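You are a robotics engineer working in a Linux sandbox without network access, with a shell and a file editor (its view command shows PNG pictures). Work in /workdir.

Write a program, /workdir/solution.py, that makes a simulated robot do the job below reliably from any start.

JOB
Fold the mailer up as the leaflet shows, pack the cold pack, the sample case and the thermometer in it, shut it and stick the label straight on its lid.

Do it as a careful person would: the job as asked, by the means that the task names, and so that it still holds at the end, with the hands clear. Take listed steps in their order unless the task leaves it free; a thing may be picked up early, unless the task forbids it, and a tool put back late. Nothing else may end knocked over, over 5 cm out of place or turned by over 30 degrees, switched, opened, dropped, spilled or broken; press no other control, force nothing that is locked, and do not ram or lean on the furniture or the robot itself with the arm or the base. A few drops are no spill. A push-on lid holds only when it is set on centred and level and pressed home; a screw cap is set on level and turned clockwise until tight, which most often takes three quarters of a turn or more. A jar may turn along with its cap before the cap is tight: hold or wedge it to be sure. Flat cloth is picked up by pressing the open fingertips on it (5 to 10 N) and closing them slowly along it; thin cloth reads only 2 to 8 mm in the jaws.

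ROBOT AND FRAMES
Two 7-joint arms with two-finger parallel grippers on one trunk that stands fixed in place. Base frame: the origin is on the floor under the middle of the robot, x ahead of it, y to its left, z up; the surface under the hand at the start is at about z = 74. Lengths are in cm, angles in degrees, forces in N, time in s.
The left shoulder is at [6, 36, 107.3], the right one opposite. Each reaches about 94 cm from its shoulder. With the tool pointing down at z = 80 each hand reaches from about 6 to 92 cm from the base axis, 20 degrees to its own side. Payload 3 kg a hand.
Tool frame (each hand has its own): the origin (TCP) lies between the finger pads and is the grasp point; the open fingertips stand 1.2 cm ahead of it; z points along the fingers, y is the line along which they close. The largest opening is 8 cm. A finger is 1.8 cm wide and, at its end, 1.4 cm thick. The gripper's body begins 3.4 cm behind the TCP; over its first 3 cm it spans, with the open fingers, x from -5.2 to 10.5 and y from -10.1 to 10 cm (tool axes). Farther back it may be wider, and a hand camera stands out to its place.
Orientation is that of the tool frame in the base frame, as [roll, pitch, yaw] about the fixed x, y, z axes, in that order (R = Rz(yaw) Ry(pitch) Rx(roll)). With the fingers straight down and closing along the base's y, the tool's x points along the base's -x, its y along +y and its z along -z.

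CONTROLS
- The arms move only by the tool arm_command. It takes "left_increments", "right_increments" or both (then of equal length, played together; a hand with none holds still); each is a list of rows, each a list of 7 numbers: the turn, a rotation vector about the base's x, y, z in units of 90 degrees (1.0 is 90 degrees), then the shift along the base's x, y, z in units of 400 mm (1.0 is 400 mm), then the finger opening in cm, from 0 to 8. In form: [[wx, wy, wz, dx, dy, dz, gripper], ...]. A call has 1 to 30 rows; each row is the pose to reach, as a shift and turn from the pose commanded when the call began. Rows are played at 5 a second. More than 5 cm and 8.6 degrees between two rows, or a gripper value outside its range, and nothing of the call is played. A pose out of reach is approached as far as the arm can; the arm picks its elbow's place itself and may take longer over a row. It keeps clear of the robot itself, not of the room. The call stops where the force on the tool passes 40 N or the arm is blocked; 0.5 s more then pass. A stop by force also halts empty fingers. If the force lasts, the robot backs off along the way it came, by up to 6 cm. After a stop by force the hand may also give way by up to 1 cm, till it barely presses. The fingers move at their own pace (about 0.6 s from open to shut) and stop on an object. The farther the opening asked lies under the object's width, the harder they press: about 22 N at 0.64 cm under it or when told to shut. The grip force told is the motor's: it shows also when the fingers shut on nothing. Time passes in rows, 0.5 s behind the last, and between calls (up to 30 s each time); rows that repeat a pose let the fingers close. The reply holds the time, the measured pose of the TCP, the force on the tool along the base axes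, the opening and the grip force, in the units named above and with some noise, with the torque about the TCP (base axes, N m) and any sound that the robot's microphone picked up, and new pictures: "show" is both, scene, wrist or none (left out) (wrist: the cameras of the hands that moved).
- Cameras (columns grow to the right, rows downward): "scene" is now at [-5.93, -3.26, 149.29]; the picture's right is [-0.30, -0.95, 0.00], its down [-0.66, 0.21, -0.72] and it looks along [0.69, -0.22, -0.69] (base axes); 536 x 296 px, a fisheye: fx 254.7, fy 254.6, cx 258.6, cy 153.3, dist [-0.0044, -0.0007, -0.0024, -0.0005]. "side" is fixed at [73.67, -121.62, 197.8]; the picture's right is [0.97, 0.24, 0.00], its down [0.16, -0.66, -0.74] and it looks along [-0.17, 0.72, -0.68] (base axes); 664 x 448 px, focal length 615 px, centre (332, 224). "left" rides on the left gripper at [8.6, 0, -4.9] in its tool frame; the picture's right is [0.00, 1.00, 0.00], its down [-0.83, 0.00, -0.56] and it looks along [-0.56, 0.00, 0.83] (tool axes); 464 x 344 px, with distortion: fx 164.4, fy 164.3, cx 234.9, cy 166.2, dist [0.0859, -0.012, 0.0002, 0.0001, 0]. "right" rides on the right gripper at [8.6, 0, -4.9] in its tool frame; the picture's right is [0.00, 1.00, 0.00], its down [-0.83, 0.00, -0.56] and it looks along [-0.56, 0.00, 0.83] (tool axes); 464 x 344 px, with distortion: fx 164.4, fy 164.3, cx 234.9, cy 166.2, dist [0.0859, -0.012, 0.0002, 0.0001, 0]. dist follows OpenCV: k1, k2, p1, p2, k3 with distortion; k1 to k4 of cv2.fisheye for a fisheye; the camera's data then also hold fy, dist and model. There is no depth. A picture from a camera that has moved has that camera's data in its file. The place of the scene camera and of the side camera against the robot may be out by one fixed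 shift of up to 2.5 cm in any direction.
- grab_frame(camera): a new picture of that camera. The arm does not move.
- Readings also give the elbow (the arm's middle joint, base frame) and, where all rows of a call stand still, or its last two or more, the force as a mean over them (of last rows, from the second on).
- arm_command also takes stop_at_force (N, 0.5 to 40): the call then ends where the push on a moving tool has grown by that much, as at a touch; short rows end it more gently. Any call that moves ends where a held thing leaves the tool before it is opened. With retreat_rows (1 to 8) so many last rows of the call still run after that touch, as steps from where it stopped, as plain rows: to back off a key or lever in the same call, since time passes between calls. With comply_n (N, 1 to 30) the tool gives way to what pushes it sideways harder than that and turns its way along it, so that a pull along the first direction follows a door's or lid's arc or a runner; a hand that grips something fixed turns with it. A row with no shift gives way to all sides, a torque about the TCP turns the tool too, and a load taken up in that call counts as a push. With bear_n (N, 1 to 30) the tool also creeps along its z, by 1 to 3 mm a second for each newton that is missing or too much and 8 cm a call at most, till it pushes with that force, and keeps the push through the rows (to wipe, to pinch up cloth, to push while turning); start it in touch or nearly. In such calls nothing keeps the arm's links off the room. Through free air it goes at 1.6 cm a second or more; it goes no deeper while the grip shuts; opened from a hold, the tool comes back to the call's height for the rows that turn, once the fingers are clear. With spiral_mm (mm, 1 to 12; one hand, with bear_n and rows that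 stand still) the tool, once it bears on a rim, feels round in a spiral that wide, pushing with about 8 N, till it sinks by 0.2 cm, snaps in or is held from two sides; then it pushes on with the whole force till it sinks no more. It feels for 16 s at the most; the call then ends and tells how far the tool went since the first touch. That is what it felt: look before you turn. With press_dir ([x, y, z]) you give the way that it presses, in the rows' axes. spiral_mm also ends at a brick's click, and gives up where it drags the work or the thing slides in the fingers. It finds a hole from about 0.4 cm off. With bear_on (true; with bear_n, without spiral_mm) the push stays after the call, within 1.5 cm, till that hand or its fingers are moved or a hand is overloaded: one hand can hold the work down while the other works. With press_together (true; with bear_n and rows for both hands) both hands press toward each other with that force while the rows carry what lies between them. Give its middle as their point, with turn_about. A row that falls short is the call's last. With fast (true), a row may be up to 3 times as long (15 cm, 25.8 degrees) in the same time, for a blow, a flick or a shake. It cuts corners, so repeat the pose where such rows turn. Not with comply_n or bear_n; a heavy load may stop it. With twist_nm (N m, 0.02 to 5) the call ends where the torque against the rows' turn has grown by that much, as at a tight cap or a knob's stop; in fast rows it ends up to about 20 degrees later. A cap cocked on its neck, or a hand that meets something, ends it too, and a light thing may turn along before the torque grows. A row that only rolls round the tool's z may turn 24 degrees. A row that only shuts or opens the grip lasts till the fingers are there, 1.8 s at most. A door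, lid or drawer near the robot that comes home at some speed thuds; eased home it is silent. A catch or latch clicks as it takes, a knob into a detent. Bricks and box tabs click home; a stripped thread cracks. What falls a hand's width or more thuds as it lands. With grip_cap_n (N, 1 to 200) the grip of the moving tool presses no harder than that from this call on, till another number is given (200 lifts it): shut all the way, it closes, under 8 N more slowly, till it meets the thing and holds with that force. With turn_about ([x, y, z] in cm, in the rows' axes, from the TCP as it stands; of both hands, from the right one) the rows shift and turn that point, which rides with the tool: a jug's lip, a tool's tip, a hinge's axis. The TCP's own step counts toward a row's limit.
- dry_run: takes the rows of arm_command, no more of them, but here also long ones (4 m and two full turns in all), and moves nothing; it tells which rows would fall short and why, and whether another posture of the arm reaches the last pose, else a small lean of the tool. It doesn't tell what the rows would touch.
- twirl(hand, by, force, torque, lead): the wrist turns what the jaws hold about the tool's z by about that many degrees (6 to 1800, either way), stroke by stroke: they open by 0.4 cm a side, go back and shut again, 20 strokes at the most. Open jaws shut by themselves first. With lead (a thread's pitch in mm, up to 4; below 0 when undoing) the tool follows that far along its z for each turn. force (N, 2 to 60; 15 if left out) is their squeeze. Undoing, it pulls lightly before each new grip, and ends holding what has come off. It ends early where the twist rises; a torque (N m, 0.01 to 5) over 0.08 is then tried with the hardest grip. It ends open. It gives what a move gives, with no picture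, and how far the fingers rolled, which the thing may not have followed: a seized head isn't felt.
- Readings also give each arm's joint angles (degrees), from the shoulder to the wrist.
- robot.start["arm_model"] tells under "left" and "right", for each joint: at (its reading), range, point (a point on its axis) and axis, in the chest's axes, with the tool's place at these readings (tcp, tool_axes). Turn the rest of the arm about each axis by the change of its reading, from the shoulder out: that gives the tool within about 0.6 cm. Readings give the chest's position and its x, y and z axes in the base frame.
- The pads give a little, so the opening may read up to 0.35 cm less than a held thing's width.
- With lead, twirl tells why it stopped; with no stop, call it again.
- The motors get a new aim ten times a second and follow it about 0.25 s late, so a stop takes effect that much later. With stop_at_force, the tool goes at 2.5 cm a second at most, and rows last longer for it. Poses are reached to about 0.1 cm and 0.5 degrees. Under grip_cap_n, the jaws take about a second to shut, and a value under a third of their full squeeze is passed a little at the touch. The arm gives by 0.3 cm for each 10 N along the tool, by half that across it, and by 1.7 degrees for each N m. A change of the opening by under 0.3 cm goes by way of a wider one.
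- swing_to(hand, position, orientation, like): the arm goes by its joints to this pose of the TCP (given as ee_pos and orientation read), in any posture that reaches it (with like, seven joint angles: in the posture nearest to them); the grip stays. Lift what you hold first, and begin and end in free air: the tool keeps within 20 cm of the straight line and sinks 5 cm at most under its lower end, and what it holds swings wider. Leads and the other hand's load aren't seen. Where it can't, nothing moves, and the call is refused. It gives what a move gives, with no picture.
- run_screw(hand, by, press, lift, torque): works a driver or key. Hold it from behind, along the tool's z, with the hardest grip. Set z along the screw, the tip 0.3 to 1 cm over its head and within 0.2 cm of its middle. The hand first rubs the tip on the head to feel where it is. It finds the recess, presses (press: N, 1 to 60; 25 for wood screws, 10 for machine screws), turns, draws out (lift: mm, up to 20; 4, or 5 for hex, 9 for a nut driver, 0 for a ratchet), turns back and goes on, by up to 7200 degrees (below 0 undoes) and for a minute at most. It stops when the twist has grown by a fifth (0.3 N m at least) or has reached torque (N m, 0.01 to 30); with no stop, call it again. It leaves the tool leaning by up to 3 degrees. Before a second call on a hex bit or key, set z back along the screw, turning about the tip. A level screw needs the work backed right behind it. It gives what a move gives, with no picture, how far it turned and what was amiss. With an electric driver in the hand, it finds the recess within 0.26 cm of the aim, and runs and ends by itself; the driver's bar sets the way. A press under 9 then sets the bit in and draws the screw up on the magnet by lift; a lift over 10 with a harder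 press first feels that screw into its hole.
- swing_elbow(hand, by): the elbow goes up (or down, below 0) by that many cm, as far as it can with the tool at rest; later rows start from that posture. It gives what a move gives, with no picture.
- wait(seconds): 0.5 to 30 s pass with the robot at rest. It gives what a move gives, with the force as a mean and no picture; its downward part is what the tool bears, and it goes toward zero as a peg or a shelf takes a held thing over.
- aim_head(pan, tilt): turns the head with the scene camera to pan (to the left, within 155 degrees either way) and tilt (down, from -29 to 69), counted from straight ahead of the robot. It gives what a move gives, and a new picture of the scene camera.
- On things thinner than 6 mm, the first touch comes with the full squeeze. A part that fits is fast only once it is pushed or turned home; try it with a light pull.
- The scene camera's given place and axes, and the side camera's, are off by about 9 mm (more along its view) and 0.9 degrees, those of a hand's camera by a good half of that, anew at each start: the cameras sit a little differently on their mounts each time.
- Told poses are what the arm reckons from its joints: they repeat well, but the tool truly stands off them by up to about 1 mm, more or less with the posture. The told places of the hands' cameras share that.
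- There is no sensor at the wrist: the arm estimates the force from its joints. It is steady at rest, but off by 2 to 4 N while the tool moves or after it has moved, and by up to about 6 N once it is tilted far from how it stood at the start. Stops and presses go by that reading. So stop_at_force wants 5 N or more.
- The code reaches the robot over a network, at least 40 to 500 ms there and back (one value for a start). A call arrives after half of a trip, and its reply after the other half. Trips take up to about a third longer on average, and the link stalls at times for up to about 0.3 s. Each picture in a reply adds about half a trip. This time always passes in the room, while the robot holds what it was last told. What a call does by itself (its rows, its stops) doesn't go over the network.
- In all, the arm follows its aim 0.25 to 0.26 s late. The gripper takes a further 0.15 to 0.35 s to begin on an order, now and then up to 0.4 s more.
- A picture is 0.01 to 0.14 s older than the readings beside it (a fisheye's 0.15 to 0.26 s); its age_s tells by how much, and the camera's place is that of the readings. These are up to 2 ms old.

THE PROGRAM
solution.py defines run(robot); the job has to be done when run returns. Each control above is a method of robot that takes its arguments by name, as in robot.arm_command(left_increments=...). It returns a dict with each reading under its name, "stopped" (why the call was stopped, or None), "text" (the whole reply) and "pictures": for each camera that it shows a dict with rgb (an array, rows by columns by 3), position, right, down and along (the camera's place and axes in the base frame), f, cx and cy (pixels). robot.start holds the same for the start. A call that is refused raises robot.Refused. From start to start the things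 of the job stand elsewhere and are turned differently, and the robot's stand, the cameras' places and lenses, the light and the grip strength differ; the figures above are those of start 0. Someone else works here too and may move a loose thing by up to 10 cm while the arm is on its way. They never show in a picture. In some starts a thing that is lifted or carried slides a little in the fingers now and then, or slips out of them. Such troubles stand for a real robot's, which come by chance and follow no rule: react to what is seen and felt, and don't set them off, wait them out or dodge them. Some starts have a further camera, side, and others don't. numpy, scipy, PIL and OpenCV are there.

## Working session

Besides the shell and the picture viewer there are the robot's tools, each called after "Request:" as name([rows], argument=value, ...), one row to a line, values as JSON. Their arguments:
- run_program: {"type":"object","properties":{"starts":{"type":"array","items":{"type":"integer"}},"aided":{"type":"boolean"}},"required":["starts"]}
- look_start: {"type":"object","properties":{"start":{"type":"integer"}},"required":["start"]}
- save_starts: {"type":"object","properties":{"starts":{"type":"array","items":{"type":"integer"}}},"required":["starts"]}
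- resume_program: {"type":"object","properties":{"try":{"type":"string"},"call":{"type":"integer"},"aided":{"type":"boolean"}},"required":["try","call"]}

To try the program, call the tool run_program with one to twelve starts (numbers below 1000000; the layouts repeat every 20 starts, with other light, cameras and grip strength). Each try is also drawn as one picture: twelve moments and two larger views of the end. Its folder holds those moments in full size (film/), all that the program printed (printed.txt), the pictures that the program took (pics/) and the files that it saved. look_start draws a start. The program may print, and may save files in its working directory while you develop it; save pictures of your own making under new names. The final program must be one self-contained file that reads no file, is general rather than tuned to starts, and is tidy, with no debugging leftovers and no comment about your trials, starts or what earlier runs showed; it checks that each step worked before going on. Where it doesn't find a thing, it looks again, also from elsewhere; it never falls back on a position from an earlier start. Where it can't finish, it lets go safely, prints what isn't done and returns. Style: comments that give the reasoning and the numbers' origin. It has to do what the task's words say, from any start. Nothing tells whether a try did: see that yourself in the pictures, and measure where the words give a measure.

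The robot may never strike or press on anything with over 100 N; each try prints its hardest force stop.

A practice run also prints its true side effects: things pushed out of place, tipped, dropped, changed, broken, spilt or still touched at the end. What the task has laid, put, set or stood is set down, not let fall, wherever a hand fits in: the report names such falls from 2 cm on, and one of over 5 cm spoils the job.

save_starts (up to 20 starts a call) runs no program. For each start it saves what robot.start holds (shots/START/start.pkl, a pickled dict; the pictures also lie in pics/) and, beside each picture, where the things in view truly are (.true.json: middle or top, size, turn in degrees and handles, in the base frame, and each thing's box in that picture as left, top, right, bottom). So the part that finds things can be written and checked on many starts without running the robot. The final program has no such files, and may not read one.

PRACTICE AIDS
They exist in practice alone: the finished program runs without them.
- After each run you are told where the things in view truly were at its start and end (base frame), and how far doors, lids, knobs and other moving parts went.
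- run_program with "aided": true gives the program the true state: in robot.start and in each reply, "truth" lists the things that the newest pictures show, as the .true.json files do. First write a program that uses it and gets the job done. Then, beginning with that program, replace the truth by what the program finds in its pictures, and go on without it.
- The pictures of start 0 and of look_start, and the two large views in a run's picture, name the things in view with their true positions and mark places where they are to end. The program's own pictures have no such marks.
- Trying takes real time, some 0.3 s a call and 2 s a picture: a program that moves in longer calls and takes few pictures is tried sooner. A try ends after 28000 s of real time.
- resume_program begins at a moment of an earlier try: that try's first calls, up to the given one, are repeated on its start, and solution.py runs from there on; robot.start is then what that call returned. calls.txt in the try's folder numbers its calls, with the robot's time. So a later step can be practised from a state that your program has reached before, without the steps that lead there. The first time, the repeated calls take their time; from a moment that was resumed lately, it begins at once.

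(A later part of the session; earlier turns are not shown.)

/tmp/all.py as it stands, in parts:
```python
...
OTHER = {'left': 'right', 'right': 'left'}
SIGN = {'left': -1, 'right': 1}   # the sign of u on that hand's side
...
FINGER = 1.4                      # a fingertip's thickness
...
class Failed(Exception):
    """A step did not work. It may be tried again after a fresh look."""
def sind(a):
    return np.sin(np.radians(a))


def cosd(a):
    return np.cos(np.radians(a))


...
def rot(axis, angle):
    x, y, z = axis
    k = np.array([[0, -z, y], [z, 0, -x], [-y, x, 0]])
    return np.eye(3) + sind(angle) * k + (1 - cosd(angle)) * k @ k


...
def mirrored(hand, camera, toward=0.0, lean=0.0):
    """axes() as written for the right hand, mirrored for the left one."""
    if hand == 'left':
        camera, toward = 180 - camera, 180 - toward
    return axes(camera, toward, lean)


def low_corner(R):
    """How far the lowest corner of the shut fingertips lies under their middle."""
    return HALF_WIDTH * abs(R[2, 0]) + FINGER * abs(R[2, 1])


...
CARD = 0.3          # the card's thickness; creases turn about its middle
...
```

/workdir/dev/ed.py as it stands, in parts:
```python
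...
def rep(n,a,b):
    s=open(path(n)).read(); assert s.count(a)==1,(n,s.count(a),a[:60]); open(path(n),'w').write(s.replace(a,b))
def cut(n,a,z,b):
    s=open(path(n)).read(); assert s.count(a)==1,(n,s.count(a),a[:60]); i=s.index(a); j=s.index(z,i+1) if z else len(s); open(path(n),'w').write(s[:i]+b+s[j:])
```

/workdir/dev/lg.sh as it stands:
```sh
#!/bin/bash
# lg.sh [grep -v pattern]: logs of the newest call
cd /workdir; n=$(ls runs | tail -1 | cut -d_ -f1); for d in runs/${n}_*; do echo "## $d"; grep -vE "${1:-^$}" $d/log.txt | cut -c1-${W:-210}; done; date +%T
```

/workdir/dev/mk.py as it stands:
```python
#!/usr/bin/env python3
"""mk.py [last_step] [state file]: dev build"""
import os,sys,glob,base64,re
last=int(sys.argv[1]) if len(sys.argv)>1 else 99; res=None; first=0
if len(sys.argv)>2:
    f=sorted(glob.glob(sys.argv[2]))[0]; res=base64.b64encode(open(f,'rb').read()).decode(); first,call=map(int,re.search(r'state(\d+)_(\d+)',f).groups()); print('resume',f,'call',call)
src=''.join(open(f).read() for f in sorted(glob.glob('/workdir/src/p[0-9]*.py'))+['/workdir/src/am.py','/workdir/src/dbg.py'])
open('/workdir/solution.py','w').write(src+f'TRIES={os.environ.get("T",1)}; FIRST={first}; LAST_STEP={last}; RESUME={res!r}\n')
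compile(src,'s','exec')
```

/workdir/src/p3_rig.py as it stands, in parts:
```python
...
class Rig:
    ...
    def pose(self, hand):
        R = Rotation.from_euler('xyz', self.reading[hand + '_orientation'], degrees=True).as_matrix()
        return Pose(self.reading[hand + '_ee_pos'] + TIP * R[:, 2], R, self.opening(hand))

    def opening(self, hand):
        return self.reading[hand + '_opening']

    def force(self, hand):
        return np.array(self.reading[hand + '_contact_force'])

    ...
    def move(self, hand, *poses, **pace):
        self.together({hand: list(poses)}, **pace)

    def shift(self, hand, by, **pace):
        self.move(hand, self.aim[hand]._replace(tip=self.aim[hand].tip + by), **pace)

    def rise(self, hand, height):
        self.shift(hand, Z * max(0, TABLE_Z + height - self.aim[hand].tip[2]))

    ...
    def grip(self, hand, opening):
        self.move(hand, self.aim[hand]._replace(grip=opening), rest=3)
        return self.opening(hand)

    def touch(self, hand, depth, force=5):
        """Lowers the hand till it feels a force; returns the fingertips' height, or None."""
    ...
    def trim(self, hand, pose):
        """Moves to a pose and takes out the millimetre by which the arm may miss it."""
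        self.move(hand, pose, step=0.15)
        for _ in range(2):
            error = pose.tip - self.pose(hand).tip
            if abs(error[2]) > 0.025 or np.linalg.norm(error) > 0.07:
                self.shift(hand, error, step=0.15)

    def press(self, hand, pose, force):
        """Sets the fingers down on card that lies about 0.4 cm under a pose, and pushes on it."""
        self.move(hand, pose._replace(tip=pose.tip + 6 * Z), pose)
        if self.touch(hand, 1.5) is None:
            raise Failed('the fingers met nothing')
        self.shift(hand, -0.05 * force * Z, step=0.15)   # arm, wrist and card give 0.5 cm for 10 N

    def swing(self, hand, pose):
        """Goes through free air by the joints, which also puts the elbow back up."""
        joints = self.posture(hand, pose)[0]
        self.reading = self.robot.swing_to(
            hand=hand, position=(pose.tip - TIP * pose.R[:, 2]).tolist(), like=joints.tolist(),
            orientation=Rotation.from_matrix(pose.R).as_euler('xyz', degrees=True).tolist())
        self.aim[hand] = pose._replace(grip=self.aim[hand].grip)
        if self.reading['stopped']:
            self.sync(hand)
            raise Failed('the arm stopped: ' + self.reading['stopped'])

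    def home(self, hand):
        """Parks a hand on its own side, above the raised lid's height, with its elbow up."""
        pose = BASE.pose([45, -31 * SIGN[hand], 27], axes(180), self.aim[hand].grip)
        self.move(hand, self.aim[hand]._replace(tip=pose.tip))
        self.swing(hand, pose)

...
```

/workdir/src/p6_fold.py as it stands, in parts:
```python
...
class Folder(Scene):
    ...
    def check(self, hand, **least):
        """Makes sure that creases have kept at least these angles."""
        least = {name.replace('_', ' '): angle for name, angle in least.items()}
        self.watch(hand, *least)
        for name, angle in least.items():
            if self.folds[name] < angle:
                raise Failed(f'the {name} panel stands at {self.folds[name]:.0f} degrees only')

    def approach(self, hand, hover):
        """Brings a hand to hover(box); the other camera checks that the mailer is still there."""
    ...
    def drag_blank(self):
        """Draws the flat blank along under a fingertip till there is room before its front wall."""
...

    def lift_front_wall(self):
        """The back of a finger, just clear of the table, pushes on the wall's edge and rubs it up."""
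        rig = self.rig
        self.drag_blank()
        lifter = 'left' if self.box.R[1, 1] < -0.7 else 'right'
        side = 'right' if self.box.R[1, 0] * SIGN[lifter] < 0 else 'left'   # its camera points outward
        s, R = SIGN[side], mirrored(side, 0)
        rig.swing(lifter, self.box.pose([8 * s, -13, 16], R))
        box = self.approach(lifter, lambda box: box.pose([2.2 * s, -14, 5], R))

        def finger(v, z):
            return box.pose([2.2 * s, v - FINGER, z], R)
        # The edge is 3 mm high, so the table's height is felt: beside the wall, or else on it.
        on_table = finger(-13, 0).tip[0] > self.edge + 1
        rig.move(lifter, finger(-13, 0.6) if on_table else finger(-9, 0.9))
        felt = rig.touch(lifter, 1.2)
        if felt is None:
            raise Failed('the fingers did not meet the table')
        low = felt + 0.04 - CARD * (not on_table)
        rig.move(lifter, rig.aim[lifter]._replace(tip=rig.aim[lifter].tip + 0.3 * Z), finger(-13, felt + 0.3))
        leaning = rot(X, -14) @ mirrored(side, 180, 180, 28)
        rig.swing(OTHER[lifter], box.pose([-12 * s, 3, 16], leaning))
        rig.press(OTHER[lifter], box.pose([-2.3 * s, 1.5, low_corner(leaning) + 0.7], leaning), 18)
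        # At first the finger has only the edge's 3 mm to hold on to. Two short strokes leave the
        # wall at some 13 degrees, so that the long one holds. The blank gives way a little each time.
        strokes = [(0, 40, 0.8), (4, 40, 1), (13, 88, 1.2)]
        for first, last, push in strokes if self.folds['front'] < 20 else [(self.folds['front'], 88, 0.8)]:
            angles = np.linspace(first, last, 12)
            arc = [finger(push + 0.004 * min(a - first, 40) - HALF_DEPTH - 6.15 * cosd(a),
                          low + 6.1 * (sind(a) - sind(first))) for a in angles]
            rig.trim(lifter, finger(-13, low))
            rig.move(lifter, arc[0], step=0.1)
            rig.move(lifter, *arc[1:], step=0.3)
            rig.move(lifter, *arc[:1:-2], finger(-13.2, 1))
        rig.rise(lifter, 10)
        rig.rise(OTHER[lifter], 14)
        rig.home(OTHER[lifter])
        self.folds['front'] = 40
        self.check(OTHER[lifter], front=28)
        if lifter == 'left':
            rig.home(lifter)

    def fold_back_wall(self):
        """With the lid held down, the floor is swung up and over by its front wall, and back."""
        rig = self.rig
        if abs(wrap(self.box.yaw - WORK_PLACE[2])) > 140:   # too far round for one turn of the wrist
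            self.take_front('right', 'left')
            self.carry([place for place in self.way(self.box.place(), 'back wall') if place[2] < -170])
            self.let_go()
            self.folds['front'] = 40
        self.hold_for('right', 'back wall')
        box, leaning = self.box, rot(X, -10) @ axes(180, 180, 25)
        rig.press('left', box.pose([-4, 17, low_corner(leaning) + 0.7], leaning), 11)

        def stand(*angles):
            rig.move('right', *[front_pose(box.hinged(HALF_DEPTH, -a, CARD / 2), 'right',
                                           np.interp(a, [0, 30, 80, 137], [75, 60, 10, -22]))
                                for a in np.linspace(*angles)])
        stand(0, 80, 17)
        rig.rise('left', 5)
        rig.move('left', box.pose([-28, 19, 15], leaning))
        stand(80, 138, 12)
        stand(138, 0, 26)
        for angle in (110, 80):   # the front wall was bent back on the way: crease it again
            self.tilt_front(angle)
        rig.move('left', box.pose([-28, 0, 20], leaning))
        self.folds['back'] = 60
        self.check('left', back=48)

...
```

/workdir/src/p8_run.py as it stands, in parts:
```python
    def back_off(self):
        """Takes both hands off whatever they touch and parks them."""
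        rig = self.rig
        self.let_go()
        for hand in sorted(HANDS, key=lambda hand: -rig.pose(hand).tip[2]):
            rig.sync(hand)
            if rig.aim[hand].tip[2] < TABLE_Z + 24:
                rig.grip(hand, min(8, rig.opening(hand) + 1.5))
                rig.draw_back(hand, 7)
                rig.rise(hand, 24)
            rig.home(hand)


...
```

```bash
cd /workdir/dev; cat ed.py; cat > /tmp/e.py <<'EOF'
from ed import *
cut('p6','    def lift_front_wall(self):','    def fold_back_wall(self):','''    def lift_front_wall(self):
        """The back of a finger, just clear of the table, pushes on the wall's edge and rubs it up."""
        rig = self.rig
        self.drag_blank()
        lifter = 'left' if self.box.R[1, 1] < -0.7 else 'right'
        side = 'right' if self.box.R[1, 0] * SIGN[lifter] < 0 else 'left'   # its camera points outward
        s, R = SIGN[side], rot(X, -3) @ mirrored(side, 0)   # the finger's pushing edge is its lowest
        rig.swing(lifter, self.box.pose([8 * s, -13, 16], R))
        box = self.approach(lifter, lambda box: box.pose([2.4 * s, -14, 6], R))

        def finger(v, z):
            return box.pose([2.4 * s, v - FINGER, z], R)

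        def stroke(first, last, z):
            """Tells whether the wall still bore on the finger at the end."""
            rig.trim(lifter, finger(-13.2, z))
            free = rig.force(lifter)

            def bears(force):
                return (free - rig.force(lifter)) @ box.R[:, 1] > force
            for v in np.arange(-12.4, -10.3, 0.15):
                rig.move(lifter, finger(v, z), step=0.1)
                if bears(8):
                    break
            arc = [finger(v + 6.15 * (cosd(first) - cosd(a)) - np.interp(a, [40, 60], [0, 0.3]),
                          z + 6.1 * (sind(a) - sind(first))) for a in np.linspace(first, last, 12)]
            rig.move(lifter, *arc[1:], step=0.3)
            held = bears(6)
            rig.move(lifter, *arc[:1:-2], finger(-13.4, z + 1))
            return held
        # The edge is 3 mm high, so the table's height is felt: beside the wall, or else on the floor.
        on_table = finger(-13.2, 0).tip[0] > self.edge + 1
        if not on_table:
            rig.move(lifter, finger(-3.2, 6))
        rig.move(lifter, finger(-13.2, 0.6) if on_table else finger(-3.2, 0.9))
        felt = rig.touch(lifter, 1.2)
        if felt is None:
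            raise Failed('the fingers did not meet the table')
        if not on_table:
            rig.move(lifter, finger(-3.2, 4), finger(-13.2, 4))
        rig.move(lifter, finger(-13.2, felt + 0.3))
        leaning = rot(X, -14) @ mirrored(side, 180, 180, 28)
        rig.swing(OTHER[lifter], box.pose([-12 * s, 3, 16], leaning))
        rig.press(OTHER[lifter], box.pose([-2.6 * s, 1.5, low_corner(leaning) + 0.7], leaning), 17)
        # At first the finger has only the edge's 3 mm to hold on to. A short stroke leaves the
        # wall at 12 degrees, so that the finger reaches under the edge for the long one.
        for _ in range(3):
            if stroke(0, 40, felt + 0.04 - CARD * (not on_table)):
                break
        stroke(12, 88, 0.5)
        rig.rise(lifter, 10)
        rig.rise(OTHER[lifter], 14)
        rig.home(OTHER[lifter])
        self.folds['front'] = 40
        self.check(OTHER[lifter], front=28)
        if lifter == 'left':
            rig.home(lifter)

''')
rep('p8',"""                rig.grip(hand, min(8, rig.opening(hand) + 1.5))
""","""                if rig.opening(hand) > rig.aim[hand].grip + 0.1:
                    rig.grip(hand, min(8, rig.opening(hand) + 1.5))
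""")
EOF
python3 /tmp/e.py 2>&1 || PYTHONPATH=. python3 /tmp/e.py; grep -n "def fold_back_wall" ../src/p6_fold.py
```

```text
"""ed.rep(file, old, new) / ed.cut(file, start, end, new) with checks"""
import glob
def path(n): return glob.glob(f'/workdir/src/{n}*.py')[0]
def rep(n,a,b):
    s=open(path(n)).read(); assert s.count(a)==1,(n,s.count(a),a[:60]); open(path(n),'w').write(s.replace(a,b))
def cut(n,a,z,b):
    s=open(path(n)).read(); assert s.count(a)==1,(n,s.count(a),a[:60]); i=s.index(a); j=s.index(z,i+1) if z else len(s); open(path(n),'w').write(s[:i]+b+s[j:])
Traceback (most recent call last):
  File "/tmp/e.py", line 1, in <module>
    from ed import *
ModuleNotFoundError: No module named 'ed'
180:    def fold_back_wall(self):
```

```bash
cd /workdir; T=1 dev/mk.py 99
```

```text
(no output)
```

Request:
run_program(starts=[24,29], aided=true)

```text
start 24: the program ran to its end; ended at 142 s after 87 calls; force stops 1, the hardest at 40 N; side effects: send box is still touched; picture: runs/048_start24/film.png
truly, at the start (base frame, cm): mailer middle [38.1, -4.2, 74.1], turned -112.0 degrees; cold pack middle [60.7, 26.3, 74.9], turned -154.0 degrees; mailer inside top [38.5, -4.4, 74.3], turned -112.0 degrees; sample case middle [42.6, 44.2, 75.0], turned 91.0 degrees; thermometer middle [42.0, 27.4, 74.8], turned 145.0 degrees; label middle [57.4, -38.0, 81.5], turned -80.0 degrees; mailer tuck flap middle [64.0, -14.9, 74.1], turned to -0.0 degrees (shut 90.0, open 0.0); mailer right lid wing middle [51.4, -22.2, 74.1], turned to 0.0 degrees (shut 90.0, open 0.0); mailer lid middle [55.6, -11.4, 74.1], turned to -0.0 degrees (shut 90.0, open 0.0); label feeder middle [60.9, -37.4, 77.7], turned -80.0 degrees; mailer left inner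 wall middle [45.9, 14.7, 74.1], turned to 0.0 degrees (shut 90.0, open 0.0); mailer back wall middle [47.0, -7.9, 74.1], turned to -0.0 degrees (shut 90.0, open 0.0); mailer right back ear middle [42.0, -19.7, 74.1], turned to 0.0 degrees (shut 90.0, open 0.0); mailer left lid wing middle [60.1, -0.8, 74.1], turned to 0.0 degrees (shut 90.0, open 0.0); mailer left wall top middle [44.6, 11.5, 74.1], turned to 0.0 degrees (shut 90.0, open 0.0); mailer left outer wall middle [43.2, 8.3, 74.1], turned to 0.0 degrees (shut 90.0, open 0.0)
truly, at the end (base frame, cm): mailer middle [39.2, -4.7, 74.1], turned -110.0 degrees; cold pack middle [60.7, 26.3, 74.9], turned -154.0 degrees; mailer inside top [39.6, -4.8, 74.3], turned -110.0 degrees; sample case middle [42.6, 44.2, 75.0], turned 91.0 degrees; thermometer middle [38.9, 32.9, 74.8], turned 144.0 degrees; label middle [57.4, -38.0, 81.5], turned -80.0 degrees; mailer front wall middle [30.3, -1.4, 74.6], turned to 8.6 degrees (shut 90.0, open 0.0); mailer back wall middle [48.2, -8.0, 74.2], turned to 0.0 degrees (shut 90.0, open 0.0); mailer left outer wall middle [43.9, 8.0, 74.2], turned to 0.0 degrees (shut 90.0, open 0.0); mailer right front ear middle [25.9, -13.5, 74.6], turned to 0.0 degrees (shut 90.0, open 0.0); mailer left front ear middle [34.9, 10.6, 74.6], turned to 0.0 degrees (shut 90.0, open 0.0); mailer right outer wall middle [34.5, -17.3, 74.2], turned to 0.0 degrees (shut 90.0, open 0.0); mailer left inner wall middle [46.3, 14.5, 74.2], turned to -0.0 degrees (shut 90.0, open 0.0); mailer lid middle [57.0, -11.3, 74.2], turned to -0.0 degrees (shut 90.0, open 0.0); mailer right back ear middle [43.6, -20.0, 74.2], turned to 0.0 degrees (shut 90.0, open 0.0); mailer left lid wing middle [61.1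, -0.5, 74.2], turned to 0.0 degrees (shut 90.0, open 0.0)
truly, parts that move: mailer tuck flap turns from 90 (shut) to 0 (open) degrees: -0 at the start, -0 to -0 on the way, -0 at the end; mailer right lid wing turns from 90 (shut) to 0 (open) degrees: 0 at the start, 0 to 0 on the way, 0 at the end; mailer lid turns from 90 (shut) to 0 (open) degrees: -0 at the start, -0.1 to -0 on the way, -0 at the end; mailer left inner wall turns from 90 (shut) to 0 (open) degrees: 0 at the start, 0 to 0 on the way, -0 at the end; mailer back wall turns from 90 (shut) to 0 (open) degrees: -0 at the start, -0 to -0 on the way, 0 at the end; mailer right back ear turns from 90 (shut) to 0 (open) degrees: 0 at the start, 0 to 0 on the way, 0 at the end; mailer left lid wing turns from 90 (shut) to 0 (open) degrees: 0 at the start, 0 to 0 on the way, 0 at the end; mailer left wall top turns from 90 (shut) to 0 (open) degrees: 0 at the start, 0 to 0 on the way, -0 at the end

start 29: the program ran to its end; ended at 140 s after 76 calls; force stops 0; side effects: send box is still touched; send box front is still touched; picture: runs/048_start29/film.png
truly, at the start (base frame, cm): mailer middle [51.7, -2.6, 74.1], turned -85.0 degrees; cold pack middle [73.6, 22.5, 74.9], turned -68.0 degrees; mailer inside top [52.1, -2.6, 74.3], turned -85.0 degrees; sample case middle [61.6, 32.2, 75.0], turned -71.0 degrees; thermometer middle [43.3, 40.1, 74.8], turned -149.0 degrees; label middle [49.9, -40.9, 81.5], turned -92.0 degrees; mailer right back ear middle [62.2, -14.6, 74.1], turned to 0.0 degrees (shut 90.0, open 0.0); mailer right lid wing middle [71.7, -12.5, 74.1], turned to 0.0 degrees (shut 90.0, open 0.0); mailer back wall middle [61.2, -1.8, 74.1], turned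 to -0.0 degrees (shut 90.0, open 0.0); mailer right outer wall middle [52.9, -16.1, 74.1], turned to 0.0 degrees (shut 90.0, open 0.0); mailer lid middle [70.6, -1.0, 74.1], turned to 0.0 degrees (shut 90.0, open 0.0); mailer right wall top middle [53.2, -19.6, 74.1], turned to 0.0 degrees (shut 90.0, open 0.0); mailer right inner wall middle [53.5, -23.0, 74.1], turned to 0.0 degrees (shut 90.0, open 0.0); mailer left inner wall middle [49.9, 17.7, 74.1], turned to 0.0 degrees (shut 90.0, open 0.0); mailer tuck flap middle [79.6, -0.2, 74.1], turned to -0.0 degrees (shut 90.0, open 0.0); mailer left wall top middle [50.2, 14.3, 74.1], turned to 0.0 degrees (shut 90.0, open 0.0)
truly, at the end (base frame, cm): mailer middle [52.4, -2.6, 74.1], turned -83.0 degrees; cold pack middle [73.6, 22.5, 74.9], turned -68.0 degrees; mailer inside top [52.8, -2.5, 74.3], turned -83.0 degrees; sample case middle [61.6, 32.2, 75.0], turned -71.0 degrees; thermometer middle [43.3, 40.1, 74.8], turned -149.0 degrees; label middle [49.9, -40.9, 81.5], turned -92.0 degrees; mailer front wall middle [45.4, -3.4, 77.2], turned to 77.8 degrees (shut 90.0, open 0.0); mailer back wall middle [61.9, -1.4, 74.1], turned to 0.0 degrees (shut 90.0, open 0.0); mailer left outer wall middle [50.9, 10.8, 74.2], turned to 0.0 degrees (shut 90.0, open 0.0); mailer right front ear middle [47.0, -16.2, 77.1], turned to 0.0 degrees (shut 90.0, open 0.0); mailer left back ear middle [60.3, 11.3, 74.2], turned to 0.0 degrees (shut 90.0, open 0.0); mailer left front ear middle [44.0, 9.4, 77.1], turned to 0.0 degrees (shut 90.0, open 0.0); mailer left wall top middle [50.5, 14.3, 74.2], turned to -0.0 degrees (shut 90.0, open 0.0); mailer right outer wall middle [54.0, -16.0, 74.2], turned to 0.1 degrees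 (shut 90.0, open 0.0); mailer left inner wall middle [50.1, 17.7, 74.2], turned to -0.0 degrees (shut 90.0, open 0.0); mailer lid middle [71.3, -0.3, 74.2], turned to -0.0 degrees (shut 90.0, open 0.0)
truly, parts that move: mailer right back ear turns from 90 (shut) to 0 (open) degrees: 0 at the start, 0 to 0 on the way, 0 at the end; mailer right lid wing turns from 90 (shut) to 0 (open) degrees: 0 at the start, 0 to 0 on the way, 0 at the end; mailer back wall turns from 90 (shut) to 0 (open) degrees: -0 at the start, -0 to -0 on the way, 0 at the end; mailer right outer wall turns from 90 (shut) to 0 (open) degrees: 0 at the start, 0 to 0.1 on the way, 0.1 at the end; mailer lid turns from 90 (shut) to 0 (open) degrees: 0 at the start, 0 to 0 on the way, -0 at the end; mailer right wall top turns from 90 (shut) to 0 (open) degrees: 0 at the start, 0 to 0 on the way, 0 at the end; mailer right inner wall turns from 90 (shut) to 0 (open) degrees: 0 at the start, 0 to 0 on the way, 0 at the end; mailer left inner wall turns from 90 (shut) to 0 (open) degrees: 0 at the start, 0 to 0 on the way, -0 at the end
```

```bash
cd /workdir; dev/lg.sh 'item|paper'
```

```text
## runs/048_start24
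== 0 find the things call 0 t=0
  table 25.5 75.5 53.5 23.0 label 57.4,-37.8,-79.6 mount -0.5,0.7,0.1,0.1,-0.1,0.3 0.1,0.4,-0.7,0.2,-0.5,-0.0
== 1 make room for the blank call 34 t=57
== 2 fold the front wall call 50 t=85
  k12l 0.99 38,-4,248 err 0.1,-0.2,-0.4
  k13l 0.99 38,-4,248 err 0.1,-0.2,-0.4
   TEXT 83 lift_front_wall:1085 stopped in row 2 (left hand): the force on the tool passed its limit at 40 N (the readings are from after the stop); the commanded pose is now the measured one
FAIL Failed('the arm stopped: stopped in row 2 (left hand): the force on the tool passed its limit at 40 N (the readings are from after the stop); the commanded pose is now the measured one') lift_front_wall:10
  truth FW=9 [39.2, -4.7, 74.1] -110.0
## runs/048_start29
== 0 find the things call 0 t=0
  table 35.5 84.5 53.5 53.5 label 49.9,-41.0,-92.0 mount 0.1,0.6,-1.3,-0.2,-0.4,0.3 0.2,0.2,-0.2,-0.3,-0.2,-0.1
== 1 make room for the blank call 34 t=67
== 2 fold the front wall call 36 t=71
  k11l 0.99 52,-3,275 err -0.1,-0.2,-0.3
  k12l 0.99 52,-3,275 err -0.0,-0.2,-0.3
   TEXT 72 lift_front_wall:1087 right hand out of reach, approached as far as the arm can: row 2 (row 2: the arm would meet the other arm; short by 0.5 cm and 0.0 degrees)
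FAIL Failed('a pose is out of reach') lift_front_wall:1087 stroke:1064 move:513 together:504
  truth FW=78 [52.4, -2.6, 74.1] -83.0
15:54:19
```

```bash
cd /workdir; cat > dev/tr.sh <<'EOF'
#!/bin/bash
# tr.sh start from to [q]: trace lines of newest call's run for that start
cd /workdir; d=$(ls -d runs/*_start$1* | tail -1); awk -v a=$2 -v b=$3 '$1>=a && $1<=b' $d/trace.txt | sed -E 's/[a-z_]+:([0-9]+) /@\1 /g' | { if [ -z "$4" ]; then sed -E 's/ q[-0-9,]+//g'; else cat; fi; }
EOF
chmod +x dev/tr.sh; dev/tr.sh 24 57 84; dev/tr.sh 29 44 73
```

```text
57 @1071 l:32.59,13.86,99.14 f1,1,-0 o8.01 r:33.10,-4.86,81.18 f-2,-2,2 o0.0
58 @1072 l:32.59,13.86,99.14 f-1,2,-0 o8.01 r:33.09,-4.84,76.11 f0,-1,-1 o0.0
59 @1073 l:32.60,13.85,99.14 f-0,1,0 o8.01 r:33.13,-4.81,75.59 f1,-1,1 o0.0
60 @1077 l:32.60,13.86,99.13 f-1,2,0 o8.01 r:23.82,-1.11,79.22 f0,-2,-1 o0.0
61 @1078 l:32.58,13.84,99.14 f-1,1,0 o8.01 r:23.81,-1.04,75.85 f-0,-2,1 o0.0
62 @1080 l:46.05,5.98,90.97 f-1,2,0 o8.01 r:23.84,-1.07,75.85 f-1,-2,1 o0.0
63 @1081 l:41.01,-2.14,76.51 f-0,2,0 o0.0 r:23.81,-1.06,75.86 f-1,-1,-0 o0.0
64 @1081 l:41.04,-2.10,76.04 f-1,3,3 o0.0 r:23.82,-1.06,75.85 f0,-0,-1 o0.0
65 @1081 l:41.02,-2.12,75.79 f-5,6,18 o0.0 r:23.80,-1.06,75.86 f1,-1,-1 o0.0
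66 @1085 l:41.04,-2.12,75.79 f-6,6,18 o0.0 r:23.85,-1.05,75.41 f0,-0,0 o0.0
67 @1085 l:41.04,-2.12,75.79 f-5,6,17 o0.0 r:23.80,-1.04,75.30 f0,-0,1 o0.0
68 @1085 l:41.04,-2.12,75.79 f-5,6,17 o0.0 r:23.91,-0.94,75.30 f0,-1,1 o0.0
69 @1085 l:41.19,-2.16,75.79 f-3,4,16 o0.0 r:24.47,-1.34,75.37 f-4,0,-0 o0.0
70 @1085 l:41.23,-2.17,75.79 f-2,3,16 o0.0 r:24.52,-1.37,75.36 f-6,0,0 o0.0
71 @1085 l:41.30,-2.18,75.82 f-0,2,15 o0.0 r:24.61,-1.39,75.32 f-8,0,1 o0.0
72 @1085 l:41.43,-2.23,75.81 f2,1,13 o0.0 r:26.24,-2.02,79.27 f-2,-1,-0 o0.0
73 @1085 l:41.43,-2.22,75.81 f3,1,12 o0.0 r:23.64,-0.94,76.37 f1,-0,-1 o0.0
74 @1085 l:41.42,-2.22,75.81 f2,1,12 o0.0 r:23.83,-1.02,75.36 f-2,-1,-0 o0.0
75 @1085 l:41.42,-2.22,75.81 f2,1,13 o0.0 r:23.92,-1.03,75.35 f-1,-2,0 o0.0
76 @1085 l:41.41,-2.22,75.81 f2,2,13 o0.0 r:24.56,-1.31,75.36 f-1,-2,-0 o0.0
77 @1085 l:41.41,-2.22,75.81 f2,2,12 o0.0 r:24.76,-1.45,75.35 f-1,-1,0 o0.0
78 @1085 l:41.41,-2.22,75.81 f2,2,12 o0.0 r:24.83,-1.44,75.37 f-2,-0,1 o0.0
79 @1085 l:41.41,-2.22,75.81 f2,2,12 o0.0 r:24.90,-1.47,75.39 f-4,2,2 o0.0
80 @1085 l:41.41,-2.22,75.81 f2,1,12 o0.0 r:24.93,-1.50,75.41 f-6,3,2 o0.0
81 @1085 l:41.42,-2.21,75.81 f2,1,12 o0.0 r:25.02,-1.57,75.36 f-8,1,2 o0.0
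82 @1085 l:41.44,-2.20,75.81 f3,1,13 o0.0 r:25.11,-1.67,75.39 f-9,0,2 o0.0
83 @1085 l:41.50,-2.21,76.09 f-2,3,7 o1.33 r:25.24,-1.68,75.38 f-1,-1,0 o0.0
44 @1073 l:46.19,16.32,99.15 f0,1,1 o8.01 r:37.43,-6.41,75.24 f-2,-1,2 o0.0
45 @1078 l:46.19,16.33,99.14 f0,1,0 o8.01 r:37.30,-6.48,75.52 f0,0,-1 o0.0
46 @1080 l:53.86,9.90,91.02 f-1,1,2 o8.01 r:37.31,-6.46,75.54 f-0,1,0 o0.0
47 @1081 l:53.12,0.46,76.47 f0,2,2 o0.0 r:37.31,-6.46,75.55 f0,-0,0 o0.0
48 @1081 l:53.15,0.48,76.11 f-1,2,4 o0.0 r:37.30,-6.45,75.54 f-0,-0,-0 o0.0
49 @1081 l:53.13,0.48,75.83 f-5,4,19 o0.0 r:37.28,-6.45,75.56 f-1,-0,0 o0.0
50 @1085 l:53.14,0.48,75.83 f-5,4,19 o0.0 r:37.34,-6.47,75.34 f-0,0,0 o0.0
51 @1085 l:53.14,0.48,75.83 f-5,4,19 o0.0 r:37.39,-6.38,75.27 f-0,0,1 o0.0
52 @1085 l:53.16,0.48,75.84 f-4,3,18 o0.0 r:38.07,-6.39,75.28 f-2,1,2 o0.0
53 @1085 l:53.24,0.48,75.87 f-1,2,18 o0.0 r:38.18,-6.42,75.28 f-4,-2,-0 o0.0
54 @1085 l:53.35,0.51,75.87 f0,2,16 o0.0 r:38.32,-6.41,75.28 f-6,-2,2 o0.0
55 @1085 l:53.40,0.52,75.86 f1,1,16 o0.0 r:38.40,-6.45,75.26 f-7,-1,1 o0.0
56 @1085 l:53.43,0.53,75.87 f2,1,16 o0.0 r:38.46,-6.45,75.24 f-8,-3,1 o0.0
57 @1085 l:53.49,0.57,75.86 f3,2,16 o0.0 r:38.63,-6.40,75.24 f-10,-3,2 o0.0
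58 @1085 l:53.56,0.60,75.86 f4,2,14 o0.0 r:40.05,-6.36,79.10 f-10,-4,1 o0.0
59 @1085 l:53.55,0.60,75.86 f4,2,14 o0.0 r:37.18,-6.52,76.31 f0,0,1 o0.0
60 @1087 l:53.55,0.60,75.86 f4,2,14 o0.0 r:37.35,-6.45,75.73 f-0,1,1 o0.0
61 @1087 l:53.54,0.59,75.86 f4,2,14 o0.0 r:37.34,-6.46,75.74 f-1,1,1 o0.0
62 @1087 l:53.54,0.59,75.86 f4,2,14 o0.0 r:37.47,-6.37,75.64 f0,0,2 o0.0
63 @1087 l:53.53,0.59,75.86 f3,2,14 o0.0 r:38.14,-6.37,75.70 f-0,0,0 o0.0
64 @1087 l:53.53,0.59,75.86 f3,2,14 o0.0 r:38.26,-6.39,75.69 f-1,0,0 o0.0
65 @1087 l:53.52,0.59,75.86 f3,2,14 o0.0 r:38.42,-6.32,75.73 f-2,0,-0 o0.0
66 @1087 l:53.52,0.59,75.86 f3,3,14 o0.0 r:38.61,-6.37,75.73 f-1,-0,0 o0.0
67 @1087 l:53.51,0.59,75.86 f3,3,14 o0.0 r:38.76,-6.32,75.73 f-1,-1,0 o0.0
68 @1087 l:53.51,0.59,75.86 f3,2,14 o0.0 r:38.83,-6.31,75.70 f-6,2,1 o0.0
69 @1087 l:53.51,0.59,75.86 f3,3,14 o0.0 r:38.87,-6.31,75.77 f-5,0,1 o0.0
70 @1087 l:53.51,0.59,75.86 f3,2,14 o0.0 r:38.93,-6.31,75.77 f-8,-2,2 o0.0
71 @1087 l:53.56,0.58,75.86 f5,2,14 o0.0 r:43.64,-5.88,80.60 f-5,0,7 o0.0
72 @1087 l:53.55,0.58,75.86 f5,3,14 o0.0 r:43.65,-5.88,80.59 f-5,-0,7 o0.0
```

```bash
cd /workdir/dev; export PYTHONPATH=.; cat > /tmp/e.py <<'EOF'
from ed import *
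cut('p6','''        def finger(v, z):''','''        # The edge is 3 mm high''','''        def finger(v, z):   # as it rises, it leans away from the other hand
            return box.pose([2.4 * s, v - FINGER, z], rot(Y, s * np.interp(z, [1, 5], [0, 6])) @ R)

        def stroke(first, last, z, push):
            """Tells whether the wall still bore on the finger at the end."""
            rig.trim(lifter, finger(-13.2, z))
            free = rig.force(lifter)

            def bears(force):
                return (free - rig.force(lifter)) @ box.R[:, 1] > force
            for v in np.arange(-12.5, -10.3, 0.15):
                rig.move(lifter, finger(v, z), step=0.1)
                if bears(push):
                    break
            arc = [finger(v + 6.15 * (cosd(first) - cosd(a)), z + 6.1 * (sind(a) - sind(first)))
                   for a in np.linspace(first, last, 12)]
            rig.move(lifter, *arc[1:], step=0.3)
            held = bears(4)
            rig.move(lifter, *arc[-2:1:-2], finger(-13.4, z + 1))
            return held
''')
cut('p6','''        leaning = rot(X, -14) @ mirrored(side, 180, 180, 28)''','''        rig.rise(lifter, 10)''','''        leaning = rot(X, -13) @ mirrored(side, 180, 180, 28)
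        rig.swing(OTHER[lifter], box.pose([-12 * s, 3, 16], leaning))
        rig.press(OTHER[lifter], box.pose([-2.6 * s, 1.5, low_corner(leaning) + 0.7], leaning), 20)
        # At first the finger has only the edge's 3 mm to hold on to. A short stroke leaves the
        # wall at 12 degrees, so that the finger reaches under the edge for the long one.
        for push in (8, 6, 9):
            if stroke(0, 40, felt + 0.02 - CARD * (not on_table), push):
                break
        stroke(12, 82, 0.5, 6)
''')
cut('p3','''        self.move(hand, pose._replace(tip=pose.tip + 6 * Z), pose)
''','''    def swing(''','''        self.move(hand, pose._replace(tip=pose.tip + 6 * Z), pose)
        free = self.force(hand)
        if self.touch(hand, 1.5) is None:
            raise Failed('the fingers met nothing')
        for share in (0.5, 0.9, 1):   # arm and card give 0.45 cm for 10 N; any side push is let out
            self.shift(hand, 0.045 * (self.force(hand) - free - share * force * Z), step=0.15)

''')
EOF
python3 /tmp/e.py; cd ..; T=1 dev/mk.py 99
```

```text
(no output)
```

Request:
run_program(starts=[24,29], aided=true)

```text
start 24: the program ran to its end; ended at 71 s after 45 calls; force stops 0; side effects: none; picture: runs/049_start24/film.png
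truly, at the start (base frame, cm): mailer middle [38.1, -4.2, 74.1], turned -112.0 degrees; cold pack middle [60.7, 26.3, 74.9], turned -154.0 degrees; mailer inside top [38.5, -4.4, 74.3], turned -112.0 degrees; sample case middle [42.6, 44.2, 75.0], turned 91.0 degrees; thermometer middle [42.0, 27.4, 74.8], turned 145.0 degrees; label middle [57.4, -38.0, 81.5], turned -80.0 degrees; mailer tuck flap middle [64.0, -14.9, 74.1], turned to -0.0 degrees (shut 90.0, open 0.0); mailer right lid wing middle [51.4, -22.2, 74.1], turned to 0.0 degrees (shut 90.0, open 0.0); mailer lid middle [55.6, -11.4, 74.1], turned to -0.0 degrees (shut 90.0, open 0.0); label feeder middle [60.9, -37.4, 77.7], turned -80.0 degrees; mailer left inner wall middle [45.9, 14.7, 74.1], turned to 0.0 degrees (shut 90.0, open 0.0); mailer back wall middle [47.0, -7.9, 74.1], turned to -0.0 degrees (shut 90.0, open 0.0); mailer right back ear middle [42.0, -19.7, 74.1], turned to 0.0 degrees (shut 90.0, open 0.0); mailer left lid wing middle [60.1, -0.8, 74.1], turned to 0.0 degrees (shut 90.0, open 0.0); mailer left wall top middle [44.6, 11.5, 74.1], turned to 0.0 degrees (shut 90.0, open 0.0); mailer left outer wall middle [43.2, 8.3, 74.1], turned to 0.0 degrees (shut 90.0, open 0.0)
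truly, at the end (base frame, cm): mailer middle [38.1, -4.2, 74.1], turned -112.0 degrees; cold pack middle [60.7, 26.3, 74.9], turned -154.0 degrees; mailer inside top [38.5, -4.4, 74.3], turned -112.0 degrees; sample case middle [42.6, 44.2, 75.0], turned 91.0 degrees; thermometer middle [35.4, 25.8, 74.8], turned 136.0 degrees; label middle [57.4, -38.0, 81.5], turned -80.0 degrees; mailer left inner wall middle [45.9, 14.7, 74.1], turned to 0.0 degrees (shut 90.0, open 0.0); mailer left wall top middle [44.6, 11.5, 74.1], turned to 0.0 degrees (shut 90.0, open 0.0); mailer left front ear middle [34.3, 11.2, 74.1], turned to -0.0 degrees (shut 90.0, open 0.0); mailer left outer wall middle [43.2, 8.3, 74.1], turned to 0.0 degrees (shut 90.0, open 0.0); mailer left back ear middle [51.7, 4.1, 74.1], turned to 0.0 degrees (shut 90.0, open 0.0); label feeder middle [60.9, -37.4, 77.7], turned -80.0 degrees; mailer right lid wing middle [51.4, -22.2, 74.1], turned to 0.0 degrees (shut 90.0, open 0.0); mailer right back ear middle [42.0, -19.7, 74.1], turned to 0.0 degrees (shut 90.0, open 0.0); mailer front wall middle [29.3, -0.6, 74.1], turned to 0.0 degrees (shut 90.0, open 0.0); mailer right inner wall middle [30.4, -23.1, 74.1], turned to 0.0 degrees (shut 90.0, open 0.0)
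truly, parts that move: mailer tuck flap turns from 90 (shut) to 0 (open) degrees: -0 at the start, -0 to -0 on the way, -0 at the end; mailer right lid wing turns from 90 (shut) to 0 (open) degrees: 0 at the start, 0 to 0 on the way, 0 at the end; mailer lid turns from 90 (shut) to 0 (open) degrees: -0 at the start, -0 to -0 on the way, -0 at the end; mailer left inner wall turns from 90 (shut) to 0 (open) degrees: 0 at the start, 0 to 0 on the way, 0 at the end; mailer back wall turns from 90 (shut) to 0 (open) degrees: -0 at the start, -0 to -0 on the way, -0 at the end; mailer right back ear turns from 90 (shut) to 0 (open) degrees: 0 at the start, 0 to 0 on the way, 0 at the end; mailer left lid wing turns from 90 (shut) to 0 (open) degrees: 0 at the start, 0 to 0 on the way, 0 at the end; mailer left wall top turns from 90 (shut) to 0 (open) degrees: 0 at the start, 0 to 0 on the way, 0 at the end

start 29: the program ran to its end; ended at 216 s after 110 calls; force stops 0; side effects: none; picture: runs/049_start29/film.png
truly, at the start (base frame, cm): mailer middle [51.7, -2.6, 74.1], turned -85.0 degrees; cold pack middle [73.6, 22.5, 74.9], turned -68.0 degrees; mailer inside top [52.1, -2.6, 74.3], turned -85.0 degrees; sample case middle [61.6, 32.2, 75.0], turned -71.0 degrees; thermometer middle [43.3, 40.1, 74.8], turned -149.0 degrees; label middle [49.9, -40.9, 81.5], turned -92.0 degrees; mailer right back ear middle [62.2, -14.6, 74.1], turned to 0.0 degrees (shut 90.0, open 0.0); mailer right lid wing middle [71.7, -12.5, 74.1], turned to 0.0 degrees (shut 90.0, open 0.0); mailer back wall middle [61.2, -1.8, 74.1], turned to -0.0 degrees (shut 90.0, open 0.0); mailer right outer wall middle [52.9, -16.1, 74.1], turned to 0.0 degrees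 (shut 90.0, open 0.0); mailer lid middle [70.6, -1.0, 74.1], turned to 0.0 degrees (shut 90.0, open 0.0); mailer right wall top middle [53.2, -19.6, 74.1], turned to 0.0 degrees (shut 90.0, open 0.0); mailer right inner wall middle [53.5, -23.0, 74.1], turned to 0.0 degrees (shut 90.0, open 0.0); mailer left inner wall middle [49.9, 17.7, 74.1], turned to 0.0 degrees (shut 90.0, open 0.0); mailer tuck flap middle [79.6, -0.2, 74.1], turned to -0.0 degrees (shut 90.0, open 0.0); mailer left wall top middle [50.2, 14.3, 74.1], turned to 0.0 degrees (shut 90.0, open 0.0)
truly, at the end (base frame, cm): mailer middle [55.2, -2.9, 75.5], turned -89.0 degrees; cold pack middle [73.6, 22.5, 74.9], turned -68.0 degrees; mailer inside top [55.6, -2.9, 75.6], turned -89.0 degrees; sample case middle [61.6, 32.2, 75.0], turned -71.0 degrees; thermometer middle [43.3, 40.1, 74.8], turned -149.0 degrees; label middle [49.9, -40.9, 81.5], turned -92.0 degrees; mailer right front ear middle [47.6, -15.9, 79.4], turned to -0.0 degrees (shut 90.0, open 0.0); mailer front wall middle [47.3, -3.1, 79.5], turned to 47.6 degrees (shut 90.0, open 0.0); mailer right outer wall middle [55.4, -16.4, 75.5], turned to 0.6 degrees (shut 90.0, open 0.0); mailer right wall top middle [55.5, -19.9, 75.6], turned to -0.0 degrees (shut 90.0, open 0.0); mailer right inner wall middle [55.6, -23.4, 75.6], turned to -0.0 degrees (shut 90.0, open 0.0); mailer left front ear middle [47.2, 9.8, 79.4], turned to 0.0 degrees (shut 90.0, open 0.0); mailer right back ear middle [64.7, -15.6, 74.3], turned to 0.3 degrees (shut 90.0, open 0.0); mailer back wall middle [64.6, -2.8, 74.3], turned to 14.0 degrees (shut 90.0, open 0.0); mailer left outer wall middle [54.9, 10.6, 75.5], turned to 0.2 degrees (shut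 90.0, open 0.0); mailer left inner wall middle [54.8, 17.5, 75.5], turned to -0.0 degrees (shut 90.0, open 0.0)
truly, parts that move: mailer right back ear turns from 90 (shut) to 0 (open) degrees: 0 at the start, 0 to 0.3 on the way, 0.3 at the end; mailer right lid wing turns from 90 (shut) to 0 (open) degrees: 0 at the start, 0 to 0.2 on the way, 0.2 at the end; mailer back wall turns from 90 (shut) to 0 (open) degrees: -0 at the start, -0 to 83.4 on the way, 14 at the end; mailer right outer wall turns from 90 (shut) to 0 (open) degrees: 0 at the start, 0 to 0.8 on the way, 0.6 at the end; mailer lid turns from 90 (shut) to 0 (open) degrees: 0 at the start, 0 to 3.2 on the way, 3.2 at the end; mailer right wall top turns from 90 (shut) to 0 (open) degrees: 0 at the start, 0 to 0 on the way, -0 at the end; mailer right inner wall turns from 90 (shut) to 0 (open) degrees: 0 at the start, 0 to 0 on the way, -0 at the end; mailer left inner wall turns from 90 (shut) to 0 (open) degrees: 0 at the start, 0 to 0 on the way, -0 at the end
```

```bash
cd /workdir; dev/lg.sh 'item|paper'
```

```text
## runs/049_start24
== 0 find the things call 0 t=0
  table 25.5 75.5 53.5 23.0 label 57.4,-37.9,280.4 mount -0.5,0.7,0.1,0.1,-0.1,0.3 0.1,0.4,-0.7,0.2,-0.5,0.0
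== 1 make room for the blank call 34 t=57
  truth [38.1, -4.2, 74.1] -112.0
## runs/049_start29
== 0 find the things call 0 t=0
  table 35.5 84.5 53.5 53.5 label 49.9,-41.0,-92.0 mount 0.2,0.6,-1.3,-0.2,-0.4,0.3 0.2,0.2,-0.2,-0.3,-0.2,-0.0
== 1 make room for the blank call 34 t=66
== 2 fold the front wall call 36 t=69
  k11l 0.99 52,-3,275 err -0.0,-0.3,-0.3
  k12l 0.99 52,-3,275 err -0.1,-0.2,-0.3
  k13l 1.00 52,-3,277 err -0.1,-0.2,-0.4 F=38/35
== 3 fold the back wall call 76 t=148
  k14l 0.99 52,-3,277 err -0.0,-0.2,-0.3
  k15l 0.99 52,-3,277 err -0.0,-0.2,-0.3
  k16l 1.00 49,-3,-90 err -0.1,-0.1,-0.1 F=72/69
   TEXT 100 fold_back_wall:1118 stopped in row 12 (right hand): the held thing left the tool; the commanded pose is now the measured one
  k17l 0.84 55,-3,-90 err -0.2,-0.4,-0.7 F=80/48 B=2/14
FAIL Failed('the mailer has slipped in the fingers') fold_back_wall:1123 check:950 watch:944
  truth BW=14 FW=48 L=3 [55.2, -2.9, 75.5] -89.0
16:00:53
```

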